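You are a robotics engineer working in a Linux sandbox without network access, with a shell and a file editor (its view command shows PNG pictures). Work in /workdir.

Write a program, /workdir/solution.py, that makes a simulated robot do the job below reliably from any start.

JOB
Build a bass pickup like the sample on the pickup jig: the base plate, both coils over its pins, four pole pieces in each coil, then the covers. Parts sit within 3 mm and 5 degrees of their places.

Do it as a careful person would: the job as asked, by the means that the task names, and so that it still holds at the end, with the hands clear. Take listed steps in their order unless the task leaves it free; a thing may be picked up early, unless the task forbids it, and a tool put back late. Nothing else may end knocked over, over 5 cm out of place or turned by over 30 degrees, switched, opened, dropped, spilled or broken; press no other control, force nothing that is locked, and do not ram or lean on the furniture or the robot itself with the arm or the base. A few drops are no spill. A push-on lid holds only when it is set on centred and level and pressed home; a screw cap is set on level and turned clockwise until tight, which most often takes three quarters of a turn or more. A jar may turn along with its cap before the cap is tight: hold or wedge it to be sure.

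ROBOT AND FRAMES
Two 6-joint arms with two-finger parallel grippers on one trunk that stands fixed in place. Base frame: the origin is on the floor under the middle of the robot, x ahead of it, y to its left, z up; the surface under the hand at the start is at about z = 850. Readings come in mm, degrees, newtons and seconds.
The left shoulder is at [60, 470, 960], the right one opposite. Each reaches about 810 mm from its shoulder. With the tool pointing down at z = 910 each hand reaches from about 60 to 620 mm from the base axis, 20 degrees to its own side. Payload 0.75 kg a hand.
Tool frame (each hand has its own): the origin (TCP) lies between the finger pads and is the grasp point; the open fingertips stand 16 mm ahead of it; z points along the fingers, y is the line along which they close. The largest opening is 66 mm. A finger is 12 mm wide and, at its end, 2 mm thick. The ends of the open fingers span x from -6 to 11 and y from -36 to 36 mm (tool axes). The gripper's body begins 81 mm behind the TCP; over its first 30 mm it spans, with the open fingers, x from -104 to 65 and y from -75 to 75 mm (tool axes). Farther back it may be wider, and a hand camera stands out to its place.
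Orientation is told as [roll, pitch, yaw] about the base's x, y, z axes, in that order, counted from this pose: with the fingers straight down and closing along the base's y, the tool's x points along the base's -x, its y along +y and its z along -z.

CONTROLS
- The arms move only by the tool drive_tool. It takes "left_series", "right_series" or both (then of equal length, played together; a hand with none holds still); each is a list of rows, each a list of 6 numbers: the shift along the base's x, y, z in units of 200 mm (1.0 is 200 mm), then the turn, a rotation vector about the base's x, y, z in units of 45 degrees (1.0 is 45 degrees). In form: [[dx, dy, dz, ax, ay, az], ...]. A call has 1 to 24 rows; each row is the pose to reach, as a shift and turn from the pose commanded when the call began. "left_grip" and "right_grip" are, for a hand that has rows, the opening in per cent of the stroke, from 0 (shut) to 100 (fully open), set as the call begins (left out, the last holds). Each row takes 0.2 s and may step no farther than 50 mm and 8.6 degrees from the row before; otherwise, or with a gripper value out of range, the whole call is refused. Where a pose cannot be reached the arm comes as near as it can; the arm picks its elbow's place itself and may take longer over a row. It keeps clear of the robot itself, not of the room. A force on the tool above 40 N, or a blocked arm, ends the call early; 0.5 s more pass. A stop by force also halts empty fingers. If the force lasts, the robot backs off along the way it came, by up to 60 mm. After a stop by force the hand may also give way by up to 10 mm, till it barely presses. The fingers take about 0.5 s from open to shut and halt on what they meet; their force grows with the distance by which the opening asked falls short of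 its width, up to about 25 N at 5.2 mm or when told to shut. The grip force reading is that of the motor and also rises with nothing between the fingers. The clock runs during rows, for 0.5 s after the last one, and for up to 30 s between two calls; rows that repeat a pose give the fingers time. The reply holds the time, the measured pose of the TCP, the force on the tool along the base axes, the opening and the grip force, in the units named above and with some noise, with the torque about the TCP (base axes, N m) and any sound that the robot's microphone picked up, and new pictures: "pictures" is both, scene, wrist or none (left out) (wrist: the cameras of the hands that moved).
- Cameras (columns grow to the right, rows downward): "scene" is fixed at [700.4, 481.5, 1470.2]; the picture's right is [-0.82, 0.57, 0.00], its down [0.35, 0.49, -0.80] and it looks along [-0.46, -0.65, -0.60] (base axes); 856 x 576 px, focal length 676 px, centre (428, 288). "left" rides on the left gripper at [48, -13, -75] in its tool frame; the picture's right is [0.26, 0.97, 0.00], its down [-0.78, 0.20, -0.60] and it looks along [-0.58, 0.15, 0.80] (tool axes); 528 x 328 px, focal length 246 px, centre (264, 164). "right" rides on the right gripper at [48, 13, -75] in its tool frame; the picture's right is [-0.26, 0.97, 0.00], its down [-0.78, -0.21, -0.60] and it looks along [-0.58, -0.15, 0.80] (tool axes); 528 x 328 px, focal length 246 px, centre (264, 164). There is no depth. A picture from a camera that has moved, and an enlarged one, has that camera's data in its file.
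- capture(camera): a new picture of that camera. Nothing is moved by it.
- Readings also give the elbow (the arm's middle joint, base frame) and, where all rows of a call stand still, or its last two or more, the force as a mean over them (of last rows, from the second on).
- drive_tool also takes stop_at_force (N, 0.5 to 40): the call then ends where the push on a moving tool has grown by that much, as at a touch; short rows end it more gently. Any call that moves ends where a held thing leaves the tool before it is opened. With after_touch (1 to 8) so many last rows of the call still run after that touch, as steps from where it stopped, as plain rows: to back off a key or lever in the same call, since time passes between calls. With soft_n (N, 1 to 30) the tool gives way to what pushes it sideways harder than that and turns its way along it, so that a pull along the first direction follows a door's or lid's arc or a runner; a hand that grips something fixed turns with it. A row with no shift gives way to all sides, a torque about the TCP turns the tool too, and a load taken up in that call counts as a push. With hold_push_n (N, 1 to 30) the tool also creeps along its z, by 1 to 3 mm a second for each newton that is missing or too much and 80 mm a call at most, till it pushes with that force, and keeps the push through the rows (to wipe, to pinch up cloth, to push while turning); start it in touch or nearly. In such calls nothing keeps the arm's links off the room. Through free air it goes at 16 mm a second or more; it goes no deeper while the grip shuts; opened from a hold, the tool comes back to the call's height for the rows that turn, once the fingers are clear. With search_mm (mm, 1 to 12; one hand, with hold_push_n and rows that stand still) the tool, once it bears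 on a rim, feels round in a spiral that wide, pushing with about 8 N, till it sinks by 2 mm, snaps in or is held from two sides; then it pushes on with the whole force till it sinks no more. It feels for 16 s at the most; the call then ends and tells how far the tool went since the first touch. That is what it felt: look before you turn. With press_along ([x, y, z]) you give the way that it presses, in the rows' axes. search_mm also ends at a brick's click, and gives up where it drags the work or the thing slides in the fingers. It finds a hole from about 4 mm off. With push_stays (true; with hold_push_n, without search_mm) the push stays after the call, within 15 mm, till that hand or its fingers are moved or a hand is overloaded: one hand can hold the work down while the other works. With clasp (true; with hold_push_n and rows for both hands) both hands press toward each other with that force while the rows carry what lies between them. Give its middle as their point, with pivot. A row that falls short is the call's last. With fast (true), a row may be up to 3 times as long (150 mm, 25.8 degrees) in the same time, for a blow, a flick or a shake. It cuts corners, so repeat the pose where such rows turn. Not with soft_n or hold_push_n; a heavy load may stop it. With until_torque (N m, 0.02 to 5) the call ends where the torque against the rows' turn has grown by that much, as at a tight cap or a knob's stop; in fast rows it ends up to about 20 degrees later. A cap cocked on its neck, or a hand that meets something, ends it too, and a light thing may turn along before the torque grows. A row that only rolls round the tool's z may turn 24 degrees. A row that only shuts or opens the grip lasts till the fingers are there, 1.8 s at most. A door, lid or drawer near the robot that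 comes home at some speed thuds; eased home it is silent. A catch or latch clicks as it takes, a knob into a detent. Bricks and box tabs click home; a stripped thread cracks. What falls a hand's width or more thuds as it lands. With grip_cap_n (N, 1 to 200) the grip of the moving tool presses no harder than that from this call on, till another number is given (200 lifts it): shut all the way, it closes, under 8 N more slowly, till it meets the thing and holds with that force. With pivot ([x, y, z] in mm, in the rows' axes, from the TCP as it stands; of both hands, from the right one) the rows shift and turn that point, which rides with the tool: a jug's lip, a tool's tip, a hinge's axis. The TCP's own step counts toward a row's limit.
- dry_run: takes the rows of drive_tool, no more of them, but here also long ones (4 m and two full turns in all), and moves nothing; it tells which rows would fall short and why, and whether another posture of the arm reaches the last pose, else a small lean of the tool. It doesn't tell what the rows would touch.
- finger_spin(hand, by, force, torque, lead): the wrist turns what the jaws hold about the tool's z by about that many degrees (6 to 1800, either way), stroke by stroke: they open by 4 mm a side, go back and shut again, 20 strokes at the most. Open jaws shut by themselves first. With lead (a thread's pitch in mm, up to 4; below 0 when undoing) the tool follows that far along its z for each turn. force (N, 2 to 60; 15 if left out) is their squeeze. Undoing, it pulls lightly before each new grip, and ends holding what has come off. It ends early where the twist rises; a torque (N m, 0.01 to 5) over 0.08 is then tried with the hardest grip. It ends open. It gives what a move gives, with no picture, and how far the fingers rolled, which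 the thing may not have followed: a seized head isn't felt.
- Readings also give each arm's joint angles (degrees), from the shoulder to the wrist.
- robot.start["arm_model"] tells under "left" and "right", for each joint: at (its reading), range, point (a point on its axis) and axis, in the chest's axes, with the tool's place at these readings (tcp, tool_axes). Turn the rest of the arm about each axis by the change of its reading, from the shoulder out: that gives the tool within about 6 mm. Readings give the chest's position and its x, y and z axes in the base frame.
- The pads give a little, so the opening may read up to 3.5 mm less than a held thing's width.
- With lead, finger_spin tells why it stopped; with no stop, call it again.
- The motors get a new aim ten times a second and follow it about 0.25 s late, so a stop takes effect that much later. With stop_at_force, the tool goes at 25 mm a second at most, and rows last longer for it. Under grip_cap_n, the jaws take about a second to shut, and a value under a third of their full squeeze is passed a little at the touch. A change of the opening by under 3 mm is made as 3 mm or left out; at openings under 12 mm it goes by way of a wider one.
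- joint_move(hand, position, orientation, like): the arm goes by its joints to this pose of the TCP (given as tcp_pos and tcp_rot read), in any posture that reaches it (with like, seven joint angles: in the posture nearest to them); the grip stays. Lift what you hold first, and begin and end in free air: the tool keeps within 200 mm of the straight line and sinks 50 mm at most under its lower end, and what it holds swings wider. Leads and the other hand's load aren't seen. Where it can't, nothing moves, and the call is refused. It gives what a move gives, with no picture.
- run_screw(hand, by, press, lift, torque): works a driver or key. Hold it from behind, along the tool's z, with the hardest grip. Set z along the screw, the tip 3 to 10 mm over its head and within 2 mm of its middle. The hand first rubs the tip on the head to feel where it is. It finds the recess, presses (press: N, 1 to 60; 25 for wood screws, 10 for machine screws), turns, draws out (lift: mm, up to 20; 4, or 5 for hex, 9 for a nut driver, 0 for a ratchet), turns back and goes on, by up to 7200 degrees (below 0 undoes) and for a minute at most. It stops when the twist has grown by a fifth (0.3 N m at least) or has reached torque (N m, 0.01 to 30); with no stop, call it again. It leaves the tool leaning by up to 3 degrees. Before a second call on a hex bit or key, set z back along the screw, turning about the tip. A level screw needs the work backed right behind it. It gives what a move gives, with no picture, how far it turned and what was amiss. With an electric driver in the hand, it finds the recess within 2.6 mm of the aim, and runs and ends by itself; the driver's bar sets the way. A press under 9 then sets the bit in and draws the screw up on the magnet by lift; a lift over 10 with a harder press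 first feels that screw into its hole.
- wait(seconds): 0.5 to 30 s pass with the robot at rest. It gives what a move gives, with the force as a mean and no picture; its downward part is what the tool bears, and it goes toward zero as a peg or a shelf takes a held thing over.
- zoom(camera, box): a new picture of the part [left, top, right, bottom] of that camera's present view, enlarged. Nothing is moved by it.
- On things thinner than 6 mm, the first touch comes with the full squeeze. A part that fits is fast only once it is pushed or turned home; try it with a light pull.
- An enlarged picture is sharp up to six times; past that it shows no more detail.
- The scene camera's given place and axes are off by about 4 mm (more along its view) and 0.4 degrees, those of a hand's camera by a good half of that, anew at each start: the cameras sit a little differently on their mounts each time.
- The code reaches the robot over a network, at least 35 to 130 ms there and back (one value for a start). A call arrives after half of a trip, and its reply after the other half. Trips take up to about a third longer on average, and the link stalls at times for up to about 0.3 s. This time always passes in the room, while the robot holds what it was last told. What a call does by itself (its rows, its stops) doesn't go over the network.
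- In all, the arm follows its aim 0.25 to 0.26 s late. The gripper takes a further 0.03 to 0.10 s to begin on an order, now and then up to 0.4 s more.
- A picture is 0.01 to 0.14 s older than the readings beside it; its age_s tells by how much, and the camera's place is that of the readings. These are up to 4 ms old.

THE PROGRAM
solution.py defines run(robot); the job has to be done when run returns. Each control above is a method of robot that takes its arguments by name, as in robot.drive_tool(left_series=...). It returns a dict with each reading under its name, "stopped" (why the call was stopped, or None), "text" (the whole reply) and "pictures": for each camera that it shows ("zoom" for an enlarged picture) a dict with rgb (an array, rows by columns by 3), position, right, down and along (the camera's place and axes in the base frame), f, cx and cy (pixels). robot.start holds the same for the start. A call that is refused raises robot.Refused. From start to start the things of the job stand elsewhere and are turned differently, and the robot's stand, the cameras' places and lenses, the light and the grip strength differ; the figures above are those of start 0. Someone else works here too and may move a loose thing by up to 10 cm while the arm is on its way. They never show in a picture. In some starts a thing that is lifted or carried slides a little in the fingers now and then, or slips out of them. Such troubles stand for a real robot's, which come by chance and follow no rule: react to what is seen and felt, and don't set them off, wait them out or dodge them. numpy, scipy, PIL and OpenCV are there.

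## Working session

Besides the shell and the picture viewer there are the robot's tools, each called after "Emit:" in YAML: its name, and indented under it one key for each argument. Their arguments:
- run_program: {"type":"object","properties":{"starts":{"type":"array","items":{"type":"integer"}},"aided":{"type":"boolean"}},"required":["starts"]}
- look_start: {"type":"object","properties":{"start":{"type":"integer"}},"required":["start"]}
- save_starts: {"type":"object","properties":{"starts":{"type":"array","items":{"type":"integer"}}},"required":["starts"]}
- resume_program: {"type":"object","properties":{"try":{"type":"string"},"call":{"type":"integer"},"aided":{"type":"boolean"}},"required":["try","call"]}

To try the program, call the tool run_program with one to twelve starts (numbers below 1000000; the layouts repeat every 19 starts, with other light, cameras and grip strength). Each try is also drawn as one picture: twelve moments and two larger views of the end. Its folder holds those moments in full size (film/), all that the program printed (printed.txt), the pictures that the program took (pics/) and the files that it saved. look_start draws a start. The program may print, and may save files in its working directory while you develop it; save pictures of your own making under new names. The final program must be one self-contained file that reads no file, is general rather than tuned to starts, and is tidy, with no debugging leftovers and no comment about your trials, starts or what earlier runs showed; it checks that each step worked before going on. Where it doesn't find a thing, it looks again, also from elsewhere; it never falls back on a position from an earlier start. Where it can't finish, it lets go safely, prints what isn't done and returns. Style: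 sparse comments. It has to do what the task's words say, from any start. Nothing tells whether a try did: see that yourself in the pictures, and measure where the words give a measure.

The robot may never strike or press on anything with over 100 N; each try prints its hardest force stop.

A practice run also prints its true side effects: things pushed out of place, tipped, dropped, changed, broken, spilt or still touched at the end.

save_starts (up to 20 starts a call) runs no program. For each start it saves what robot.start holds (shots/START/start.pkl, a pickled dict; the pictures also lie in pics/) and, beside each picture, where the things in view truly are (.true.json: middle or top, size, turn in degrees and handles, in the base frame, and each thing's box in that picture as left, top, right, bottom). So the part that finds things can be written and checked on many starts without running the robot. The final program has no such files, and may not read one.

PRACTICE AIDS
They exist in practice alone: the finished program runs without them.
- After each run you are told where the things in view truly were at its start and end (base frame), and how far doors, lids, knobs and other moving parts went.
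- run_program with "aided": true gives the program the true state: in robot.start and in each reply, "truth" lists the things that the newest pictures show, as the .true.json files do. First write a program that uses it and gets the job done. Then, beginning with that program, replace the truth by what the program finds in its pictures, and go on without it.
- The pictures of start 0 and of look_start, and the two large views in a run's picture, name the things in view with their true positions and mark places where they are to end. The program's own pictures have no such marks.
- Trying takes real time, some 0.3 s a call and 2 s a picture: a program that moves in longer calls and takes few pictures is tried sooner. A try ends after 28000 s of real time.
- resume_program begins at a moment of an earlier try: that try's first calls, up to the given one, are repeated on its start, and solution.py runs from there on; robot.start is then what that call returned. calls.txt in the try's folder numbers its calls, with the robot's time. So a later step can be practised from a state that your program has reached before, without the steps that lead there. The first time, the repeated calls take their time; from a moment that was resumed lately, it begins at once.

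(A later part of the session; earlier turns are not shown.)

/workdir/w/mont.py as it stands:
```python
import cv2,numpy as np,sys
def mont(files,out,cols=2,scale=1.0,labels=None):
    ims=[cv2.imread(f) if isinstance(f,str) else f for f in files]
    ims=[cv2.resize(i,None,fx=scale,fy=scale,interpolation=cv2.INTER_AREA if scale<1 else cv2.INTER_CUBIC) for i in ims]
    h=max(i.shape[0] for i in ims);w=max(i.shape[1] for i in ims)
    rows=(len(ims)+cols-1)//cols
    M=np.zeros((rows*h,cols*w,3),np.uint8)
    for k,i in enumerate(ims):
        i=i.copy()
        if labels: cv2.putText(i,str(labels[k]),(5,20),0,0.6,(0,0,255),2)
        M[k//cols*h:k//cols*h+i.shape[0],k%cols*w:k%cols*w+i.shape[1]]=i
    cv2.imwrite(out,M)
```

```bash
cd /workdir; ls runs | tail -20; cat w/ed.py; cat w/v.py; grep -v '      move' runs/011_start9/trace.txt | cut -c1-200 | head -120
```

```text
005_start9
006_start0
007_start0
007_start9
008_start0
008_start1
008_start12
008_start2
008_start3
008_start4
008_start5
008_start6
008_start7
008_start8
009_start0
009_start9
011_start0
011_start4
011_start8
011_start9
def sub(f,a,b):
    f='/workdir/src/'+f
    s=open(f).read(); assert s.count(a)==1,(f,a,s.count(a)); open(f,'w').write(s.replace(a,b))
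def between(f,a,b,new):
    f='/workdir/src/'+f
    s=open(f).read(); assert s.count(a)==1,(f,a,s.count(a)); i=s.index(a); j=s.index(b,i+1) if b else len(s); open(f,'w').write(s[:i]+new+s[j:])
import sys,os
sys.path.insert(0,'/workdir/w')
from mont import mont
run=sys.argv[1]; ns=[int(a) for a in sys.argv[2:]]
cols=1 if len(ns)==1 else 2 if len(ns)<=4 else 3
mont([f'/workdir/runs/{run}/v{n:04d}.jpg' for n in ns],'/workdir/w/m.png',cols,{1:1,2:0.75,3:0.55}[cols],ns)
[11 4s]   detect jig *(389,-46,9 t0)0.59 (312,-32,10 t0)0.25 (312,-55,10 t0)0.24 hints 0
[11 4s]   detect sample *(514,-48,27 t0)0.43 (515,-45,27 t0)0.42 (485,-152,27 t0)0.22 (477,-315,27 t0)0.20 (447,-210,27 t0)0.19 hints 0
[11 4s]   detect holder *(479,167,6 t0)0.69 (477,207,7 t0)0.42 (480,127,7 t0)0.41 hints 0
[11 4s]   detect plate *(349,162,13 t0)0.60 (482,170,14 t0)0.29 (387,-62,14 t0)0.29 hints 0
[11 4s]   detect rest *(349,163,6 t0)0.51 hints 0
[13 13s]     grip l 66.0 -> 65.9
[15 14s] fingers left True q 0.67 [ 45.26 -15.05 -93.92]
[17 15s]    match jig q 0.63 n 192 chi 2 [ 0.8  6.1 -0.3] [2.2 0.7 0.5]
[20 18s]    match jig q 0.53 n 188 chi 0 [-0.2  0.5  0.2] [0.1 0.2 0. ]
[23 22s]    match jig q 0.60 n 207 chi 1 [-0.2 -0.4 -0. ] [ 0.   0.2 -0.1]
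[23 22s] calibrated True left off [-0.81  0.17 -0.29  2.42 -0.45 -0.17] sag [ 0.07 -0.05  0.06] mount [ 0.29  0.02 -0.04] [-0.02 -0.02 -0.  ] lead [ 0.03 -0.04 -0.05 -0.01  0.    0.04 -0.    0.02  0. 
[26 27s]     grip r 66.0 -> 65.9
[28 28s] fingers right True q 0.67 [ 40.74  12.09 -86.09]
[30 29s]    match jig q 0.64 n 185 chi 9 [-12.   -5.6  -2.7] [-1.2  3.2 -3.6]
[33 33s]    match jig q 0.66 n 184 chi 1 [-0.4 -0.1  0.3] [-0.2  0.3 -0.1]
[36 37s]    match jig q 0.55 n 199 chi 1 [ 0.1  0.3 -0.4] [-0.3 -0.1  0. ]
[36 37s] calibrated True right off [-0.59 -0.43 -0.02  3.04 -1.29 -4.13] sag [ 0.07  0.02 -0.01] mount [ 0.35 -0.07  0.04] [-0.13  0.02 -0.08] lead [ 0.03 -0.05  0.12  0.03  0.04  0.    0.03 -0.03  0.
[36 37s]   detect cover *(498,-344,8 t0)0.68 *(457,-190,8 t0)0.67 (454,-213,8 t0)0.32 (460,-165,8 t0)0.31 (548,-233,8 t0)0.28 (345,-231,8 t0)0.25 hints 0
[36 37s]   detect coil *(547,-236,6 t0)0.68 *(341,-233,6 t0)0.67 (349,-210,7 t0)0.33 (566,-223,7 t0)0.28 (275,-296,7 t0)0.19 (275,-249,7 t0)0.19 hints 0
[36 37s]   detect pole *(520,306,9 t0)0.59 *(334,338,9 t0)0.58 *(329,284,9 t0)0.58 *(419,207,9 t0)0.53 *(416,146,9 t0)0.50 *(459,110,17 t0)0.46 *(499,109,17 t0)0.44 *(523,168,9 t0)0.43 (502,112,23 t0)
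[36 37s] known jig [388.  -45.6 850. ] yaw 90.0 tilt 0.0
[36 37s] known sample [513.7 -45.1 850.1] yaw -90.0 tilt 0.1
[36 37s] known holder [479.  170.1 850. ] yaw 90.0 tilt 0.0
[36 37s] known plate [350.1 165.3 862.5] yaw 87.9 tilt 0.0
[36 37s] known rest [350.5 165.5 850. ] yaw 87.7 tilt 0.1
[36 37s] known cover [ 498.6 -344.5  850. ] yaw 177.8 tilt 0.0
[36 37s] known cover [ 457.1 -190.2  850. ] yaw 83.4 tilt 0.0
[36 37s] known coil [ 547.4 -236.7  850. ] yaw 34.1 tilt 0.0
[36 37s] known coil [ 341.3 -233.4  850. ] yaw 69.6 tilt 0.0
[36 37s] known pole [520.4 306.3 850. ] yaw -0.3 tilt 0.0
[36 37s] known pole [334.8 338.2 850. ] yaw 0.1 tilt 0.0
[36 37s] known pole [329.6 285.  850. ] yaw 0.5 tilt 0.0
[36 37s] known pole [419.3 208.  850. ] yaw -0.4 tilt 0.0
[36 37s] known pole [416.7 146.  850. ] yaw 0.3 tilt 0.0
[36 37s] known pole [459.  110.1 858. ] yaw 89.9 tilt 0.0
[36 37s] known pole [499. 110. 858.] yaw 90.1 tilt 0.0
[36 37s] known pole [523.  168.9 850. ] yaw 0.3 tilt 0.0
[36 37s] ROUTE plate [350.1 165.3 862.5] yaw 87.9 tilt 0.0 cost 2.3 left goal [388.  -45.6 870. ] yaw 90.0 tilt 0.0
[40 51s]     grip l 46.0 -> 46.1
[42 52s]    match plate q 0.63 n 102 chi 3 [-0.9  1.4 -1.5] [0.3 0.2 0.1]
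[45 54s]    match plate q 0.59 n 99 chi 4 [-0.1 -0.3  0.5] [ 0.1 -0.  -0. ]
[49 58s]     grip l 0 -> 33.1
[52 60s] picked [ 30.  -17.   -2.6] yaw -179.7 tilt 12.2
[58 66s]    in hand q 0.54 0.55 n 84 change [-0.1 -0.  -0.1] [ 0.   0.1 -0.2] wide [ 0.4  0.  -0.1]
[58 66s]    match jig q 0.68 n 21 chi 1 [-0.1 -0.1  0.4] [ 0.1  0.  -0. ]
[58 66s] MISHAP the place for the plate is not to be seen
[64 74s]    in hand q 0.58 0.58 n 83 change [ 0.  -0.1 -0.3] [ 0.1  0.  -0.1] wide [ 1.6 -0.6 -0.1]
[64 74s]    match holder q 0.61 n 34 chi 2 [-0.2  0.8 -1.2] [ 0.1 -0.  -0. ]
[68 77s]     grip l 41.0 -> 41.4
[73 81s]    match holder q 0.66 n 40 chi 3 [ 0.1  0.8 -1.4] [ 0.1 -0.1  0. ]
[73 81s]    match plate q 0.59 n 100 chi 1 [ 0.6 -0.4 -0.4] [-0.  -0.1  0.5]
[73 81s] SET DOWN plate [ 1.1  -0.08]
[74 82s]     grip l 47.4 -> 47.2
[77 85s] ROUTE plate [349.1 164.7 862.9] yaw -91.7 tilt 0.1 cost 2.3 left goal [386.9 -46.  870. ] yaw 90.2 tilt 0.0
[80 87s]    match plate q 0.61 n 102 chi 1 [-0.1  0.1 -0.2] [-0.1 -0.  -0.1]
[83 89s]    match plate q 0.58 n 98 chi 1 [0.2 0.  0.2] [-0.  -0.1 -0. ]
[86 91s]     grip l 0 -> 33.1
[89 94s] picked [ 29.9 -17.   -2.8] yaw -179.8 tilt 12.1
[95 100s]    in hand q 0.54 0.54 n 85 change [-0.2 -0.1  0.1] [-0.  -0.1 -0. ] wide [ 0.3 -0.4 -0.1]
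[95 100s]    match jig q 0.60 n 25 chi 1 [-0.1 -0.2  0.3] [ 0.1  0.  -0. ]
[95 100s] MISHAP the place for the plate is not to be seen
[101 107s]    in hand q 0.56 0.57 n 83 change [-0.1 -0.1 -0.1] [ 0.1 -0.   0.1] wide [ 1.9 -1.1 -0. ]
[101 107s]    match holder q 0.61 n 35 chi 0 [-0.   0.   0.1] [-0.1  0.   0. ]
[105 111s]     grip l 41.0 -> 41.4
[110 115s]    match holder q 0.67 n 39 chi 0 [ 0.1  0.  -0. ] [-0.1 -0.  -0. ]
[110 115s]    match plate q 0.62 n 99 chi 0 [0.1 0.2 0. ] [-0.1 -0.1  0.2]
[110 115s] SET DOWN plate [ 0.49 -0.03]
[111 116s]     grip l 47.4 -> 47.2
[114 118s] ROUTE plate [348.8 164.8 863. ] yaw -91.9 tilt 0.1 cost 2.3 left goal [386.9 -46.  870. ] yaw 90.2 tilt 0.0
[117 120s]    match plate q 0.63 n 102 chi 1 [ 0.1  0.  -0.4] [-0.1 -0.1 -0. ]
[120 122s]    match plate q 0.58 n 98 chi 1 [-0.1  0.2  0.1] [-0. -0. -0.]
[125 127s]     grip l 0 -> 33.1
[128 130s] picked [ 29.4 -17.   -1.2] yaw 180.0 tilt 12.1
[134 136s]    in hand q 0.51 0.52 n 85 change [ 0.3 -0.1 -0.2] [-0.  -0.1 -0. ] wide [ 1.7 -1.   0. ]
[134 136s]    match jig q 0.70 n 22 chi 0 [-0.1 -0.1  0.2] [ 0.1  0.  -0. ]
[134 136s] MISHAP the place for the plate is not to be seen
[140 143s]    in hand q 0.56 0.58 n 84 change [ 0.3 -0.1 -0.4] [-0.  -0.1  0.1] wide [ 1.7 -1.   0. ]
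[140 143s]    match holder q 0.61 n 33 chi 0 [ 0.1 -0.1  0.1] [-0. -0.  0.]
[144 147s]     grip l 41.0 -> 41.4
[149 150s]    match holder q 0.67 n 41 chi 1 [-0.1  0.2 -0.1] [-0.1  0.  -0. ]
[149 150s]    match plate q 0.61 n 100 chi 1 [ 0.7  0.1 -0.1] [-0.1 -0.1  0.2]
[149 150s] SET DOWN plate [ 0.74 -0.04]
[150 152s]     grip l 47.4 -> 47.2
[153 154s] ROUTE plate [348.7 164.4 862.9] yaw -91.9 tilt 0.1 cost 2.3 left goal [386.9 -45.9 870. ] yaw 90.2 tilt 0.0
[156 156s]    match plate q 0.63 n 102 chi 1 [-0.2  0.1 -0.2] [-0.1 -0.   0. ]
[159 158s]    match plate q 0.57 n 98 chi 1 [0.  0.2 0.1] [-0. -0.  0.]
[163 162s]     grip l 0 -> 33.1
[166 164s] picked [ 30.1 -17.   -2.6] yaw 180.0 tilt 12.0
[172 171s]    in hand q 0.53 0.54 n 85 change [-0.2 -0.1 -0.3] [-0.  -0.1 -0.1] wide [ 0.4 -0.5 -0.1]
[172 171s]    match jig q 0.71 n 20 chi 1 [0.  0.  0.4] [ 0.1  0.  -0. ]
[172 171s] MISHAP the place for the plate is not to be seen
[178 178s]    in hand q 0.56 0.57 n 83 change [-0.1 -0.1 -0.4] [ 0.  -0.   0.1] wide [ 1.9 -1.1 -0. ]
[178 178s]    match holder q 0.62 n 27 chi 0 [ 0.2  0.  -0.1] [-0. -0.  0.]
[180 180s]     BLOCKED [0.5 1.3] 4.5
[182 182s]     grip l 41.0 -> 41.4
[187 185s]    match holder q 0.67 n 40 chi 0 [-0.1  0.1 -0.1] [-0.1  0.  -0. ]
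[187 185s]    match plate q 0.61 n 98 chi 0 [ 0.3 -0.4  0. ] [-0.1 -0.1  0.1]
[187 185s] SET DOWN plate [ 0.62 -0.03]
[188 186s]     grip l 47.4 -> 47.2
[191 189s] ROUTE plate [348.4 164.8 862.9] yaw -91.9 tilt 0.1 cost 2.3 left goal [387.1 -45.8 870. ] yaw 90.2 tilt 0.0
[194 191s]    match plate q 0.63 n 101 chi 3 [-0.2  0.5 -0.1] [ 0. -0. -0.]
[197 193s]    match plate q 0.61 n 100 chi 0 [ 0.1 -0.1  0.1] [-0. -0.  0.]
[200 196s]     grip l 0 -> 33.1
[203 198s] picked [ 29.9 -17.   -3.2] yaw -180.0 tilt 12.2
[209 204s]    in hand q 0.53 0.55 n 85 change [-0.2 -0.1 -0.2] [0. 0. 0.] wide [ 1.7 -1.   0. ]
[209 204s]    match jig q 0.68 n 21 chi 1 [-0.   0.1  0.4] [ 0.1  0.  -0. ]
[209 204s] MISHAP the place for the plate is not to be seen
[215 212s]    in hand q 0.56 0.59 n 84 change [-0.2 -0.1 -0.4] [0.1 0.  0.1] wide [ 1.6 -1.1 -0. ]
[215 212s]    match holder q 0.60 n 28 chi 0 [ 0.1  0.  -0.1] [-0. -0. -0.]
[217 213s]     BLOCKED [0.8 1.6] 5.6
[219 215s]     grip l 41.0 -> 41.4
[224 219s]    match holder q 0.68 n 41 chi 0 [0.3 0.  0. ] [-0.1 -0.1  0. ]
[224 219s]    match plate q 0.61 n 100 chi 1 [ 1.   0.6 -0. ] [-0.1 -0.1 -0.1]
[224 219s] SET DOWN plate [ 1.01 -0.03]
[225 220s]     grip l 47.4 -> 47.2
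[228 222s] ROUTE plate [349.2 164.3 862.9] yaw -92.1 tilt 0.1 cost 2.3 left goal [387.  -45.7 870. ] yaw 90.2 tilt 0.0
[231 224s]    match plate q 0.62 n 102 chi 1 [ 0.2 -0.2 -0.1] [-0.1 -0.1  0. ]
[234 226s]    match plate q 0.59 n 99 chi 1 [-0.1  0.1  0.1] [-0. -0.  0.]
[238 230s]     grip l 0 -> 33.1
[241 233s] picked [ 30.1 -17.   -2.7] yaw -179.9 tilt 11.9
```

```bash
cd /workdir; grep -v '      move' runs/011_start0/trace.txt | cut -c1-170 | sed -n 36,130p
```

```text
[36 39s] known pole [317.   80.3 850. ] yaw -0.5 tilt 0.0
[36 39s] known pole [416.6 116.7 850. ] yaw -1.0 tilt 0.0
[36 39s] known pole [493.7 -92.8 858. ] yaw 90.3 tilt 0.1
[36 39s] known pole [453.6 -93.  858. ] yaw 90.1 tilt 0.1
[36 39s] known pole [420.4 -41.1 850. ] yaw 0.3 tilt 0.0
[36 39s] ROUTE plate [355.4 -39.4 862.3] yaw 97.5 tilt 0.0 cost 0.2 right goal [ 383.2 -249.4  870. ] yaw 90.1 tilt 0.0
[39 53s]     grip r 46.0 -> 46.1
[41 54s]    match plate q 0.63 n 84 chi 1 [-0.6 -0.9 -0.3] [ 0.1 -0.2 -0. ]
[44 56s]    match plate q 0.61 n 85 chi 1 [ 0.1 -0.2 -0.1] [ 0.1 -0.1 -0. ]
[47 59s]     grip r 0 -> 33.4
[50 62s] picked [ 28.3 -17.   -4.2] yaw 180.0 tilt 0.1
[55 67s]    in hand q 0.57 0.58 n 74 change [-0.2 -0.  -0.2] [-0.   0.  -0.1] wide [-0.3  0.2 -0.1]
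[55 67s] MISHAP the place for the plate is not to be seen
[60 72s]    in hand q 0.60 0.61 n 74 change [-0.2 -0.  -0.2] [-0. -0.  0.] wide [-0.6  0.2 -0.1]
[60 72s]    match holder q 0.66 n 49 chi 3 [-0.9  0.3 -0.8] [ 0.1  0.1 -0.1]
[62 75s]     BLOCKED [0.3 1.4] 7.5
[64 77s]     grip r 41.0 -> 41.3
[69 81s]    match holder q 0.65 n 41 chi 1 [-0.2  0.2 -0.1] [-0.   0.1  0.1]
[69 81s]    match plate q 0.62 n 84 chi 1 [ 0.1 -0.  -0.2] [ 0.  -0.2 -0.2]
[69 81s] SET DOWN plate [ 0.51 -0.06]
[70 82s]     grip r 47.3 -> 47.5
[73 85s] ROUTE plate [354.9 -38.3 862.9] yaw 97.0 tilt 0.1 cost 0.2 right goal [ 381.9 -249.4  870.1] yaw 90.0 tilt 0.0
[76 87s]    match plate q 0.64 n 83 chi 1 [-0.2 -0.   0. ] [ 0.  -0.1 -0. ]
[79 89s]    match plate q 0.60 n 85 chi 1 [ 0.1 -0.2  0. ] [ 0. -0. -0.]
[82 93s]     grip r 0 -> 33.4
[85 95s] picked [ 28.1 -17.   -2.9] yaw -180.0 tilt 0.2
[90 100s]    in hand q 0.59 0.59 n 74 change [-0.1 -0.  -0. ] [-0.   0.  -0.1] wide [-0.1  0.1 -0.1]
[90 100s] MISHAP the place for the plate is not to be seen
[95 106s]    in hand q 0.60 0.61 n 74 change [-0. -0. -0.] [-0.  0. -0.] wide [-0.9  0.3 -0.1]
[95 106s]    match holder q 0.65 n 53 chi 0 [-0.2  0.1  0.1] [-0.1  0.  -0. ]
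[99 110s]     grip r 41.0 -> 41.3
[104 114s]    match holder q 0.65 n 41 chi 1 [ 0. -0. -0.] [-0.   0.1  0.1]
[104 114s]    match plate q 0.62 n 84 chi 1 [ 0.2 -0.4 -0.1] [ 0.  -0.1 -0.1]
[104 114s] SET DOWN plate [ 0.43 -0.04]
[105 116s]     grip r 47.3 -> 47.5
[108 118s] ROUTE plate [354.9 -38.7 862.9] yaw 97.1 tilt 0.1 cost 0.2 right goal [ 381.4 -249.7  870.1] yaw 90.0 tilt 0.0
[111 120s]    match plate q 0.64 n 83 chi 1 [-0.1 -0.1 -0. ] [-0.  -0.1 -0. ]
[114 123s]    match plate q 0.61 n 85 chi 1 [ 0.1  0.  -0.1] [ 0.  -0.  -0.1]
[117 126s]     grip r 0 -> 33.4
[120 128s] picked [ 28.4 -17.   -4.4] yaw -180.0 tilt 0.0
[125 133s]    in hand q 0.57 0.59 n 74 change [-0.3 -0.1 -0.4] [-0.  -0.1 -0.1] wide [-0.4  0.1 -0.1]
[125 133s] MISHAP the place for the plate is not to be seen
[130 139s]    in hand q 0.60 0.61 n 74 change [-0.3  0.  -0.3] [-0.  -0.   0.1] wide [-0.7  0.2 -0.1]
[130 139s]    match holder q 0.66 n 46 chi 0 [-0.2 -0.   0.1] [-0.1  0.1 -0. ]
[135 144s]     grip r 41.0 -> 41.3
[140 148s]    match holder q 0.65 n 40 chi 1 [ 0.1 -0.1  0. ] [-0.1  0.1  0.1]
[140 148s]    match plate q 0.63 n 84 chi 1 [ 0.6  0.2 -0.1] [ 0.  -0.1  0.1]
[140 148s] SET DOWN plate [ 0.58 -0.05]
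[141 150s]     grip r 47.3 -> 47.5
[144 152s] ROUTE plate [354.2 -38.6 862.9] yaw 97.3 tilt 0.1 cost 0.2 right goal [ 381.3 -249.9  870.1] yaw 89.9 tilt 0.0
[147 154s]    match plate q 0.65 n 85 chi 0 [-0.  -0.  -0.1] [-0.  -0.1  0. ]
[150 156s]    match plate q 0.62 n 85 chi 1 [ 0.2 -0.1  0.1] [ 0.1 -0.  -0.1]
[155 161s]     grip r 0 -> 33.4
[158 164s] picked [ 26.2 -17.   -4.8] yaw 180.0 tilt 0.4
[163 169s]    in hand q 0.41 0.59 n 74 change [0.1 0.  0.1] [-0.1  2.6 -0.2] wide [-0.1  2.6 -0.2]
[163 169s] MISHAP the place for the plate is not to be seen
[168 176s]    in hand q 0.42 0.61 n 74 change [ 0.1 -0.  -0.1] [-0.6  2.5 -0.2] wide [-0.6  2.5 -0.2]
[168 176s]    match jig q 0.58 n 83 chi 7 [-1.3  0.1  1.2] [-0.   0.1 -0. ]
[173 181s]     grip r 41.0 -> 41.3
[178 185s]    match plate q 0.61 n 86 chi 5 [-0.   1.4 -0.7] [ 0.1  0.1 -0.1]
[178 185s] SET DOWN plate [ 1.14 -0.17]
[179 186s]     grip r 47.3 -> 47.5
[182 189s] ROUTE plate [355.5 -39.  862.8] yaw -82.9 tilt 0.1 cost 0.2 right goal [ 381.6 -249.6  870.2] yaw 90.0 tilt 0.0
[186 194s]    match plate q 0.65 n 84 chi 4 [-1.2  0.   0.1] [-0.   0.2  0.1]
[189 196s]    match plate q 0.60 n 85 chi 4 [-0.5  0.1  0.1] [-0.  0. -0.]
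[192 199s]     grip r 0 -> 33.4
[195 202s] picked [ 28.1 -17.   -3.5] yaw -179.9 tilt 0.1
[200 207s]    in hand q 0.57 0.59 n 74 change [-0.2 -0.   0.2] [-0.  -0.1 -0.2] wide [-0.1 -0.1 -0.2]
[200 207s] MISHAP the place for the plate is not to be seen
[205 212s]    in hand q 0.59 0.59 n 75 change [-0.2  0.1  0.1] [-0.  -0.1  0. ] wide [-0.3 -0.  -0.1]
[205 212s]    match holder q 0.66 n 53 chi 0 [-0.1 -0.1  0.1] [-0.1  0.1  0. ]
[207 214s]     BLOCKED [0.9 1.3] 5.4
[209 217s]     grip r 41.0 -> 41.3
[214 221s]    match holder q 0.65 n 43 chi 2 [ 0.3  0.2 -0.1] [-0.   0.   0.2]
[214 221s]    match plate q 0.62 n 84 chi 1 [ 0.4 -0.   0. ] [ 0.  -0.1  0.5]
[214 221s] SET DOWN plate [0.87 0.04]
[215 222s]     grip r 47.3 -> 47.5
[218 224s] ROUTE plate [354.7 -38.7 863. ] yaw 97.7 tilt 0.1 cost 0.2 right goal [ 381.7 -249.6  870.2] yaw 90.0 tilt 0.0
[221 226s]    match plate q 0.63 n 84 chi 1 [-0.2 -0.1 -0.1] [ 0.  -0.1 -0. ]
[224 229s]    match plate q 0.61 n 85 chi 2 [ 0.3 -0.1  0.2] [ 0. -0. -0.]
[229 234s]     grip r 0 -> 33.6
[232 236s] picked [ 27.  -17.   -5.7] yaw 179.8 tilt 0.1
[237 241s]    in hand q 0.60 0.59 n 73 change [-0.   0.   0.2] [-0.   0.  -0.2] wide [-1.   0.2 -0.3]
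[237 241s] MISHAP the place for the plate is not to be seen
[242 247s]    in hand q 0.57 0.58 n 75 change [0.1 0.  0.1] [-0.   0.  -0.2] wide [-0.4  0.  -0.2]
[242 247s]    match holder q 0.66 n 51 chi 0 [-0.3 -0.   0.1] [-0.1  0.  -0. ]
[246 251s]     grip r 41.0 -> 41.5
[251 255s]    match holder q 0.66 n 37 chi 0 [ 0. -0. -0.] [-0.  0.  0.]
[251 255s]    match plate q 0.63 n 85 chi 1 [-0.1 -0.9 -0.1] [ 0.  -0.1 -0. ]
[251 255s] SET DOWN plate [ 0.8  -0.04]
[252 256s]     grip r 47.5 -> 47.5
[255 259s] ROUTE plate [355.4 -39.1 862.9] yaw 97.2 tilt 0.1 cost 0.2 right goal [ 381.5 -249.7  870.2] yaw 90.0 tilt 0.0
[258 261s]    match plate q 0.64 n 84 chi 1 [-0.1 -0.2 -0. ] [-0.  -0.1  0. ]
[261 263s]    match plate q 0.61 n 85 chi 0 [ 0.1 -0.  -0.1] [ 0. -0. -0.]
[266 268s]     grip r 0 -> 33.4
```

```bash
cd /workdir; grep -v '      move' runs/011_start4/trace.txt | cut -c1-170 | grep -n -i 'detect pole\|EXAMINE\|SEARCH' | head -40; grep -v '      move' runs/011_start8/trace.txt | cut -c1-220 | grep -n -i 'detect pole\|EXAMINE\|SEARCH' | head -30
```

```text
22:[35 37s]   detect pole *(517,165,9 t0)0.61 *(415,160,9 t0)0.60 *(461,142,9 t0)0.57 *(404,94,9 t0)0.56 *(507,-32,17 t0)0.55 *(467,-29,17 t0)0.54 *(304,3,9 t0)0.46 (510,-29
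23:[35 37s] SEARCH pole None
24:[45 51s]   detect pole (687,-300,9 t0)0.24 (664,-264,9 t0)0.23 (650,-366,9 t0)0.20 (660,-271,9 t0)0.20 (644,-118,9 t0)0.19 (618,-405,9 t0)0.19 (624,-383,9 t0)0.17 (680,-3
25:[45 51s] EXAMINE pole [ 644. -118.  860.] 25
26:[48 62s]   detect pole (651,-143,4 t89)0.19 (651,-115,4 t89)0.17 (658,-107,9 t0)0.17 (651,-131,4 t89)0.16 hints 2
27:[48 62s] EXAMINE pole [ 635. -285.  860.] 25
28:[51 65s]   detect pole (644,-264,9 t0)0.26 (644,-264,9 t0)0.22 (662,-262,4 t89)0.20 (646,-268,4 t89)0.18 hints 2
29:[51 65s] EXAMINE pole [ 260. -500.  860.] 25
30:[54 69s]   detect pole (231,-480,9 t0)0.19 (231,-480,9 t0)0.14 (247,-477,4 t89)0.13 (231,-472,9 t0)0.13 hints 2
31:[54 69s] EXAMINE pole [356. -94. 860.] 25
34:[57 73s]   detect pole (331,-97,4 t89)0.18 (360,-99,9 t0)0.14 (342,-111,12 t0)0.13 (365,-85,15 t0)0.13 hints 2
35:[57 73s]   detect pole (624,-393,4 t89)0.31 (636,-292,4 t89)0.31 (656,-156,4 t89)0.28 (627,-386,4 t89)0.27 (618,-405,4 t89)0.27 (640,-358,4 t89)0.26 (684,-140,4 t89)0.26 
36:[57 73s] EXAMINE pole [ 656. -156.  854.] 25
37:[60 106s]   detect pole (683,-131,4 t89)0.18 (683,-131,4 t89)0.15 (668,-162,4 t89)0.13 (684,-137,9 t0)0.12 hints 2
38:[60 106s] EXAMINE pole [439.  25. 854.] 25
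41:[64 112s]   detect pole (438,24,4 t89)0.34 (438,24,4 t89)0.28 (430,31,9 t0)0.21 (438,24,9 t0)0.19 hints 1
42:[64 112s] EXAMINE pole [ 271. -435.  854.] 25
44:[68 118s]   detect pole (248,-435,4 t89)0.17 (254,-424,4 t89)0.14 (250,-428,9 t0)0.11 (276,-426,4 t89)0.11 hints 1
45:[68 118s] EXAMINE pole [583.  96. 854.] 25
46:[72 124s]   detect pole (605,97,4 t89)0.15 (592,71,4 t89)0.14 (595,69,9 t0)0.12 (605,97,4 t89)0.11 hints 2
47:[83 129s]   detect pole (686,-302,9 t0)0.24 (664,-263,9 t0)0.21 (660,-271,9 t0)0.21 (636,-307,9 t0)0.20 (644,-118,9 t0)0.19 (632,-387,9 t0)0.19 (649,-367,9 t0)0.18 (641,-
48:[83 129s] EXAMINE pole [ 636. -307.  860.] 25
49:[87 144s]   detect pole (660,-294,4 t89)0.29 (656,-290,9 t0)0.18 (660,-294,4 t89)0.17 (656,-290,9 t0)0.12 hints 1
50:[87 144s] EXAMINE pole [470.  10. 867.] 25
52:[91 150s]   detect pole (441,22,9 t0)0.23 (469,12,18 t26)0.23 (441,22,9 t0)0.21 (469,12,18 t26)0.17 hints 2
53:[91 150s]   detect pole (624,-394,4 t89)0.33 (637,-292,4 t89)0.31 (628,-386,4 t89)0.28 (684,-140,4 t89)0.27 (618,-405,4 t89)0.27 (612,-418,4 t89)0.26 (440,25,4 t89)0.25 (
54:[91 150s] EXAMINE pole [272.   7. 854.] 25
55:[94 182s]   detect pole (298,6,4 t89)0.14 (294,-1,4 t89)0.14 (294,-1,4 t89)0.12 (300,-4,4 t89)0.11 hints 1
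56:[94 182s] EXAMINE pole [ 450. -120.  860.] 55
58:[98 188s]   detect pole (401,-128,24 t89)0.22 (401,-128,24 t89)0.16 (404,-140,29 t0)0.13 (405,-145,24 t89)0.13 hints 1
59:[98 188s] EXAMINE pole [ 401. -128.  874.] 25
62:[101 192s]   detect pole (401,-128,24 t89)0.22 (401,-128,24 t89)0.16 (395,-114,16 t89)0.13 (405,-140,24 t89)0.09 hints 1
63:[101 192s] EXAMINE pole [450. -30. 860.] 55
66:[104 195s]   detect pole (437,22,4 t89)0.22 (487,-48,18 t89)0.20 (468,11,17 t26)0.20 (466,10,17 t27)0.19 hints 4
67:[104 195s] EXAMINE pole [ 360. -120.  860.] 55
70:[107 202s]   detect pole (334,-101,4 t89)0.16 (334,-101,4 t89)0.13 (396,-128,24 t89)0.12 (370,-116,16 t89)0.12 hints 2
71:[107 202s] EXAMINE pole [ 334. -101.  854.] 25
74:[110 206s]   detect pole (330,-97,4 t89)0.20 (358,-100,9 t0)0.15 (330,-97,4 t89)0.14 (358,-100,9 t0)0.14 hints 2
75:[110 206s] EXAMINE pole [360. -30. 860.] 55
77:[113 209s]   detect pole (331,-72,19 t89)0.17 (354,-43,19 t89)0.13 (331,-13,24 t0)0.13 (369,-45,10 t89)0.13 hints 3
20:[34 40s]   detect pole *(480,294,9 t0)0.61 *(379,266,9 t0)0.61 *(538,307,9 t0)0.59 *(337,184,9 t0)0.58 *(465,235,9 t0)0.57 (501,107,17 t0)0.35 (541,107,17 t0)0.34 (539,151,23 t0)0.29 (504,108,23 t0)0.23 hints 10
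21:[34 40s] SEARCH pole None
22:[42 53s]   detect pole (501,107,17 t0)0.35 (541,107,17 t0)0.34 (539,151,23 t0)0.29 (543,107,23 t0)0.23 (504,108,23 t0)0.22 (541,147,17 t0)0.19 (668,-233,9 t0)0.18 (671,-215,9 t0)0.17 (501,187,17 t0)0.16 hints 12
23:[42 53s] EXAMINE pole [501. 108. 867.] 25
25:[45 64s]   detect pole (501,106,17 t0)0.39 (501,106,17 t0)0.34 (498,105,18 t27)0.34 (502,109,18 t26)0.31 hints 2
26:[45 64s] EXAMINE pole [541. 107. 868.] 25
28:[48 69s]   detect pole (540,106,17 t0)0.41 (537,106,18 t27)0.35 (540,106,17 t0)0.35 (543,108,18 t26)0.34 hints 1
29:[48 69s] EXAMINE pole [540. 151. 874.] 25
31:[51 73s]   detect pole (540,149,18 t26)0.32 (539,149,18 t27)0.31 (540,149,18 t26)0.26 (539,149,18 t27)0.25 hints 1
32:[51 73s] EXAMINE pole [ 668. -233.  860.] 25
33:[55 81s]   detect pole (690,-232,4 t89)0.22 (690,-232,4 t89)0.21 (681,-234,4 t89)0.20 (674,-208,4 t89)0.16 hints 2
34:[55 81s]   detect pole (540,149,18 t26)0.42 (538,148,18 t27)0.41 (539,149,18 t27)0.41 (537,146,18 t27)0.40 (540,109,18 t26)0.36 (500,106,17 t0)0.35 (540,106,17 t0)0.34 (538,145,18 t27)0.33 (500,103,18 t27)0.31 hints 22
35:[55 81s] EXAMINE pole [504. 147. 868.] 25
37:[59 114s]   detect pole (501,169,18 t89)0.11 (525,137,18 t89)0.10 (510,124,18 t89)0.09 (502,144,18 t26)0.08 hints 0
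38:[59 114s] EXAMINE pole [315.  89. 854.] 25
40:[62 119s]   detect pole (298,62,4 t89)0.15 (298,86,4 t89)0.09 (286,71,4 t89)0.07 (298,86,4 t89)0.06 hints 1
41:[71 125s]   detect pole (500,106,17 t0)0.35 (540,106,17 t0)0.34 (538,150,23 t0)0.31 (503,107,23 t0)0.23 (543,107,23 t0)0.23 (540,146,17 t0)0.19 (669,-233,9 t0)0.19 (672,-215,9 t0)0.17 (426,-165,11 t0)0.17 hints 13
42:[71 125s]   detect pole (540,149,18 t26)0.44 (539,149,18 t27)0.43 (537,148,18 t27)0.42 (537,146,18 t27)0.40 (500,106,17 t0)0.35 (540,106,17 t0)0.34 (540,109,18 t26)0.33 (537,145,18 t27)0.32 (500,103,18 t27)0.31 hints 23
43:[71 125s] EXAMINE pole [544. 187. 868.] 25
45:[75 162s]   detect pole (538,184,18 t27)0.14 (540,186,17 t0)0.12 (540,190,18 t26)0.11 (540,183,18 t27)0.11 hints 1
46:[75 162s] EXAMINE pole [450.  60. 860.] 55
49:[78 166s]   detect pole (499,107,17 t0)0.42 (499,107,17 t0)0.36 (496,107,17 t27)0.35 (496,105,17 t27)0.35 hints 2
50:[78 166s] EXAMINE pole [450. 150. 860.] 55
53:[81 171s]   detect pole (499,107,17 t0)0.41 (496,109,17 t27)0.38 (496,107,17 t27)0.36 (496,106,17 t27)0.35 hints 5
54:[81 171s] EXAMINE pole [540.  60. 860.] 55
57:[84 178s]   detect pole (497,110,17 t26)0.42 (539,107,17 t0)0.40 (499,107,17 t0)0.36 (497,110,17 t26)0.36 hints 3
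58:[84 178s] EXAMINE pole [360.  60. 860.] 55
60:[87 184s]   detect pole (341,60,4 t89)0.18 (407,39,16 t89)0.14 (341,60,4 t89)0.13 (407,39,16 t89)0.12 hints 2
61:[87 184s] EXAMINE pole [341.  60. 854.] 25
63:[90 188s]   detect pole (341,46,4 t89)0.15 (322,48,4 t89)0.11 (323,39,4 t89)0.11 (338,39,4 t89)0.10 hints 1
```

```bash
cd /workdir; python3 w/v.py 011_start8 45 48 51 84; cp w/m.png w/m1.png; python3 w/v.py 011_start4 64 104
```

```text
(no output)
```

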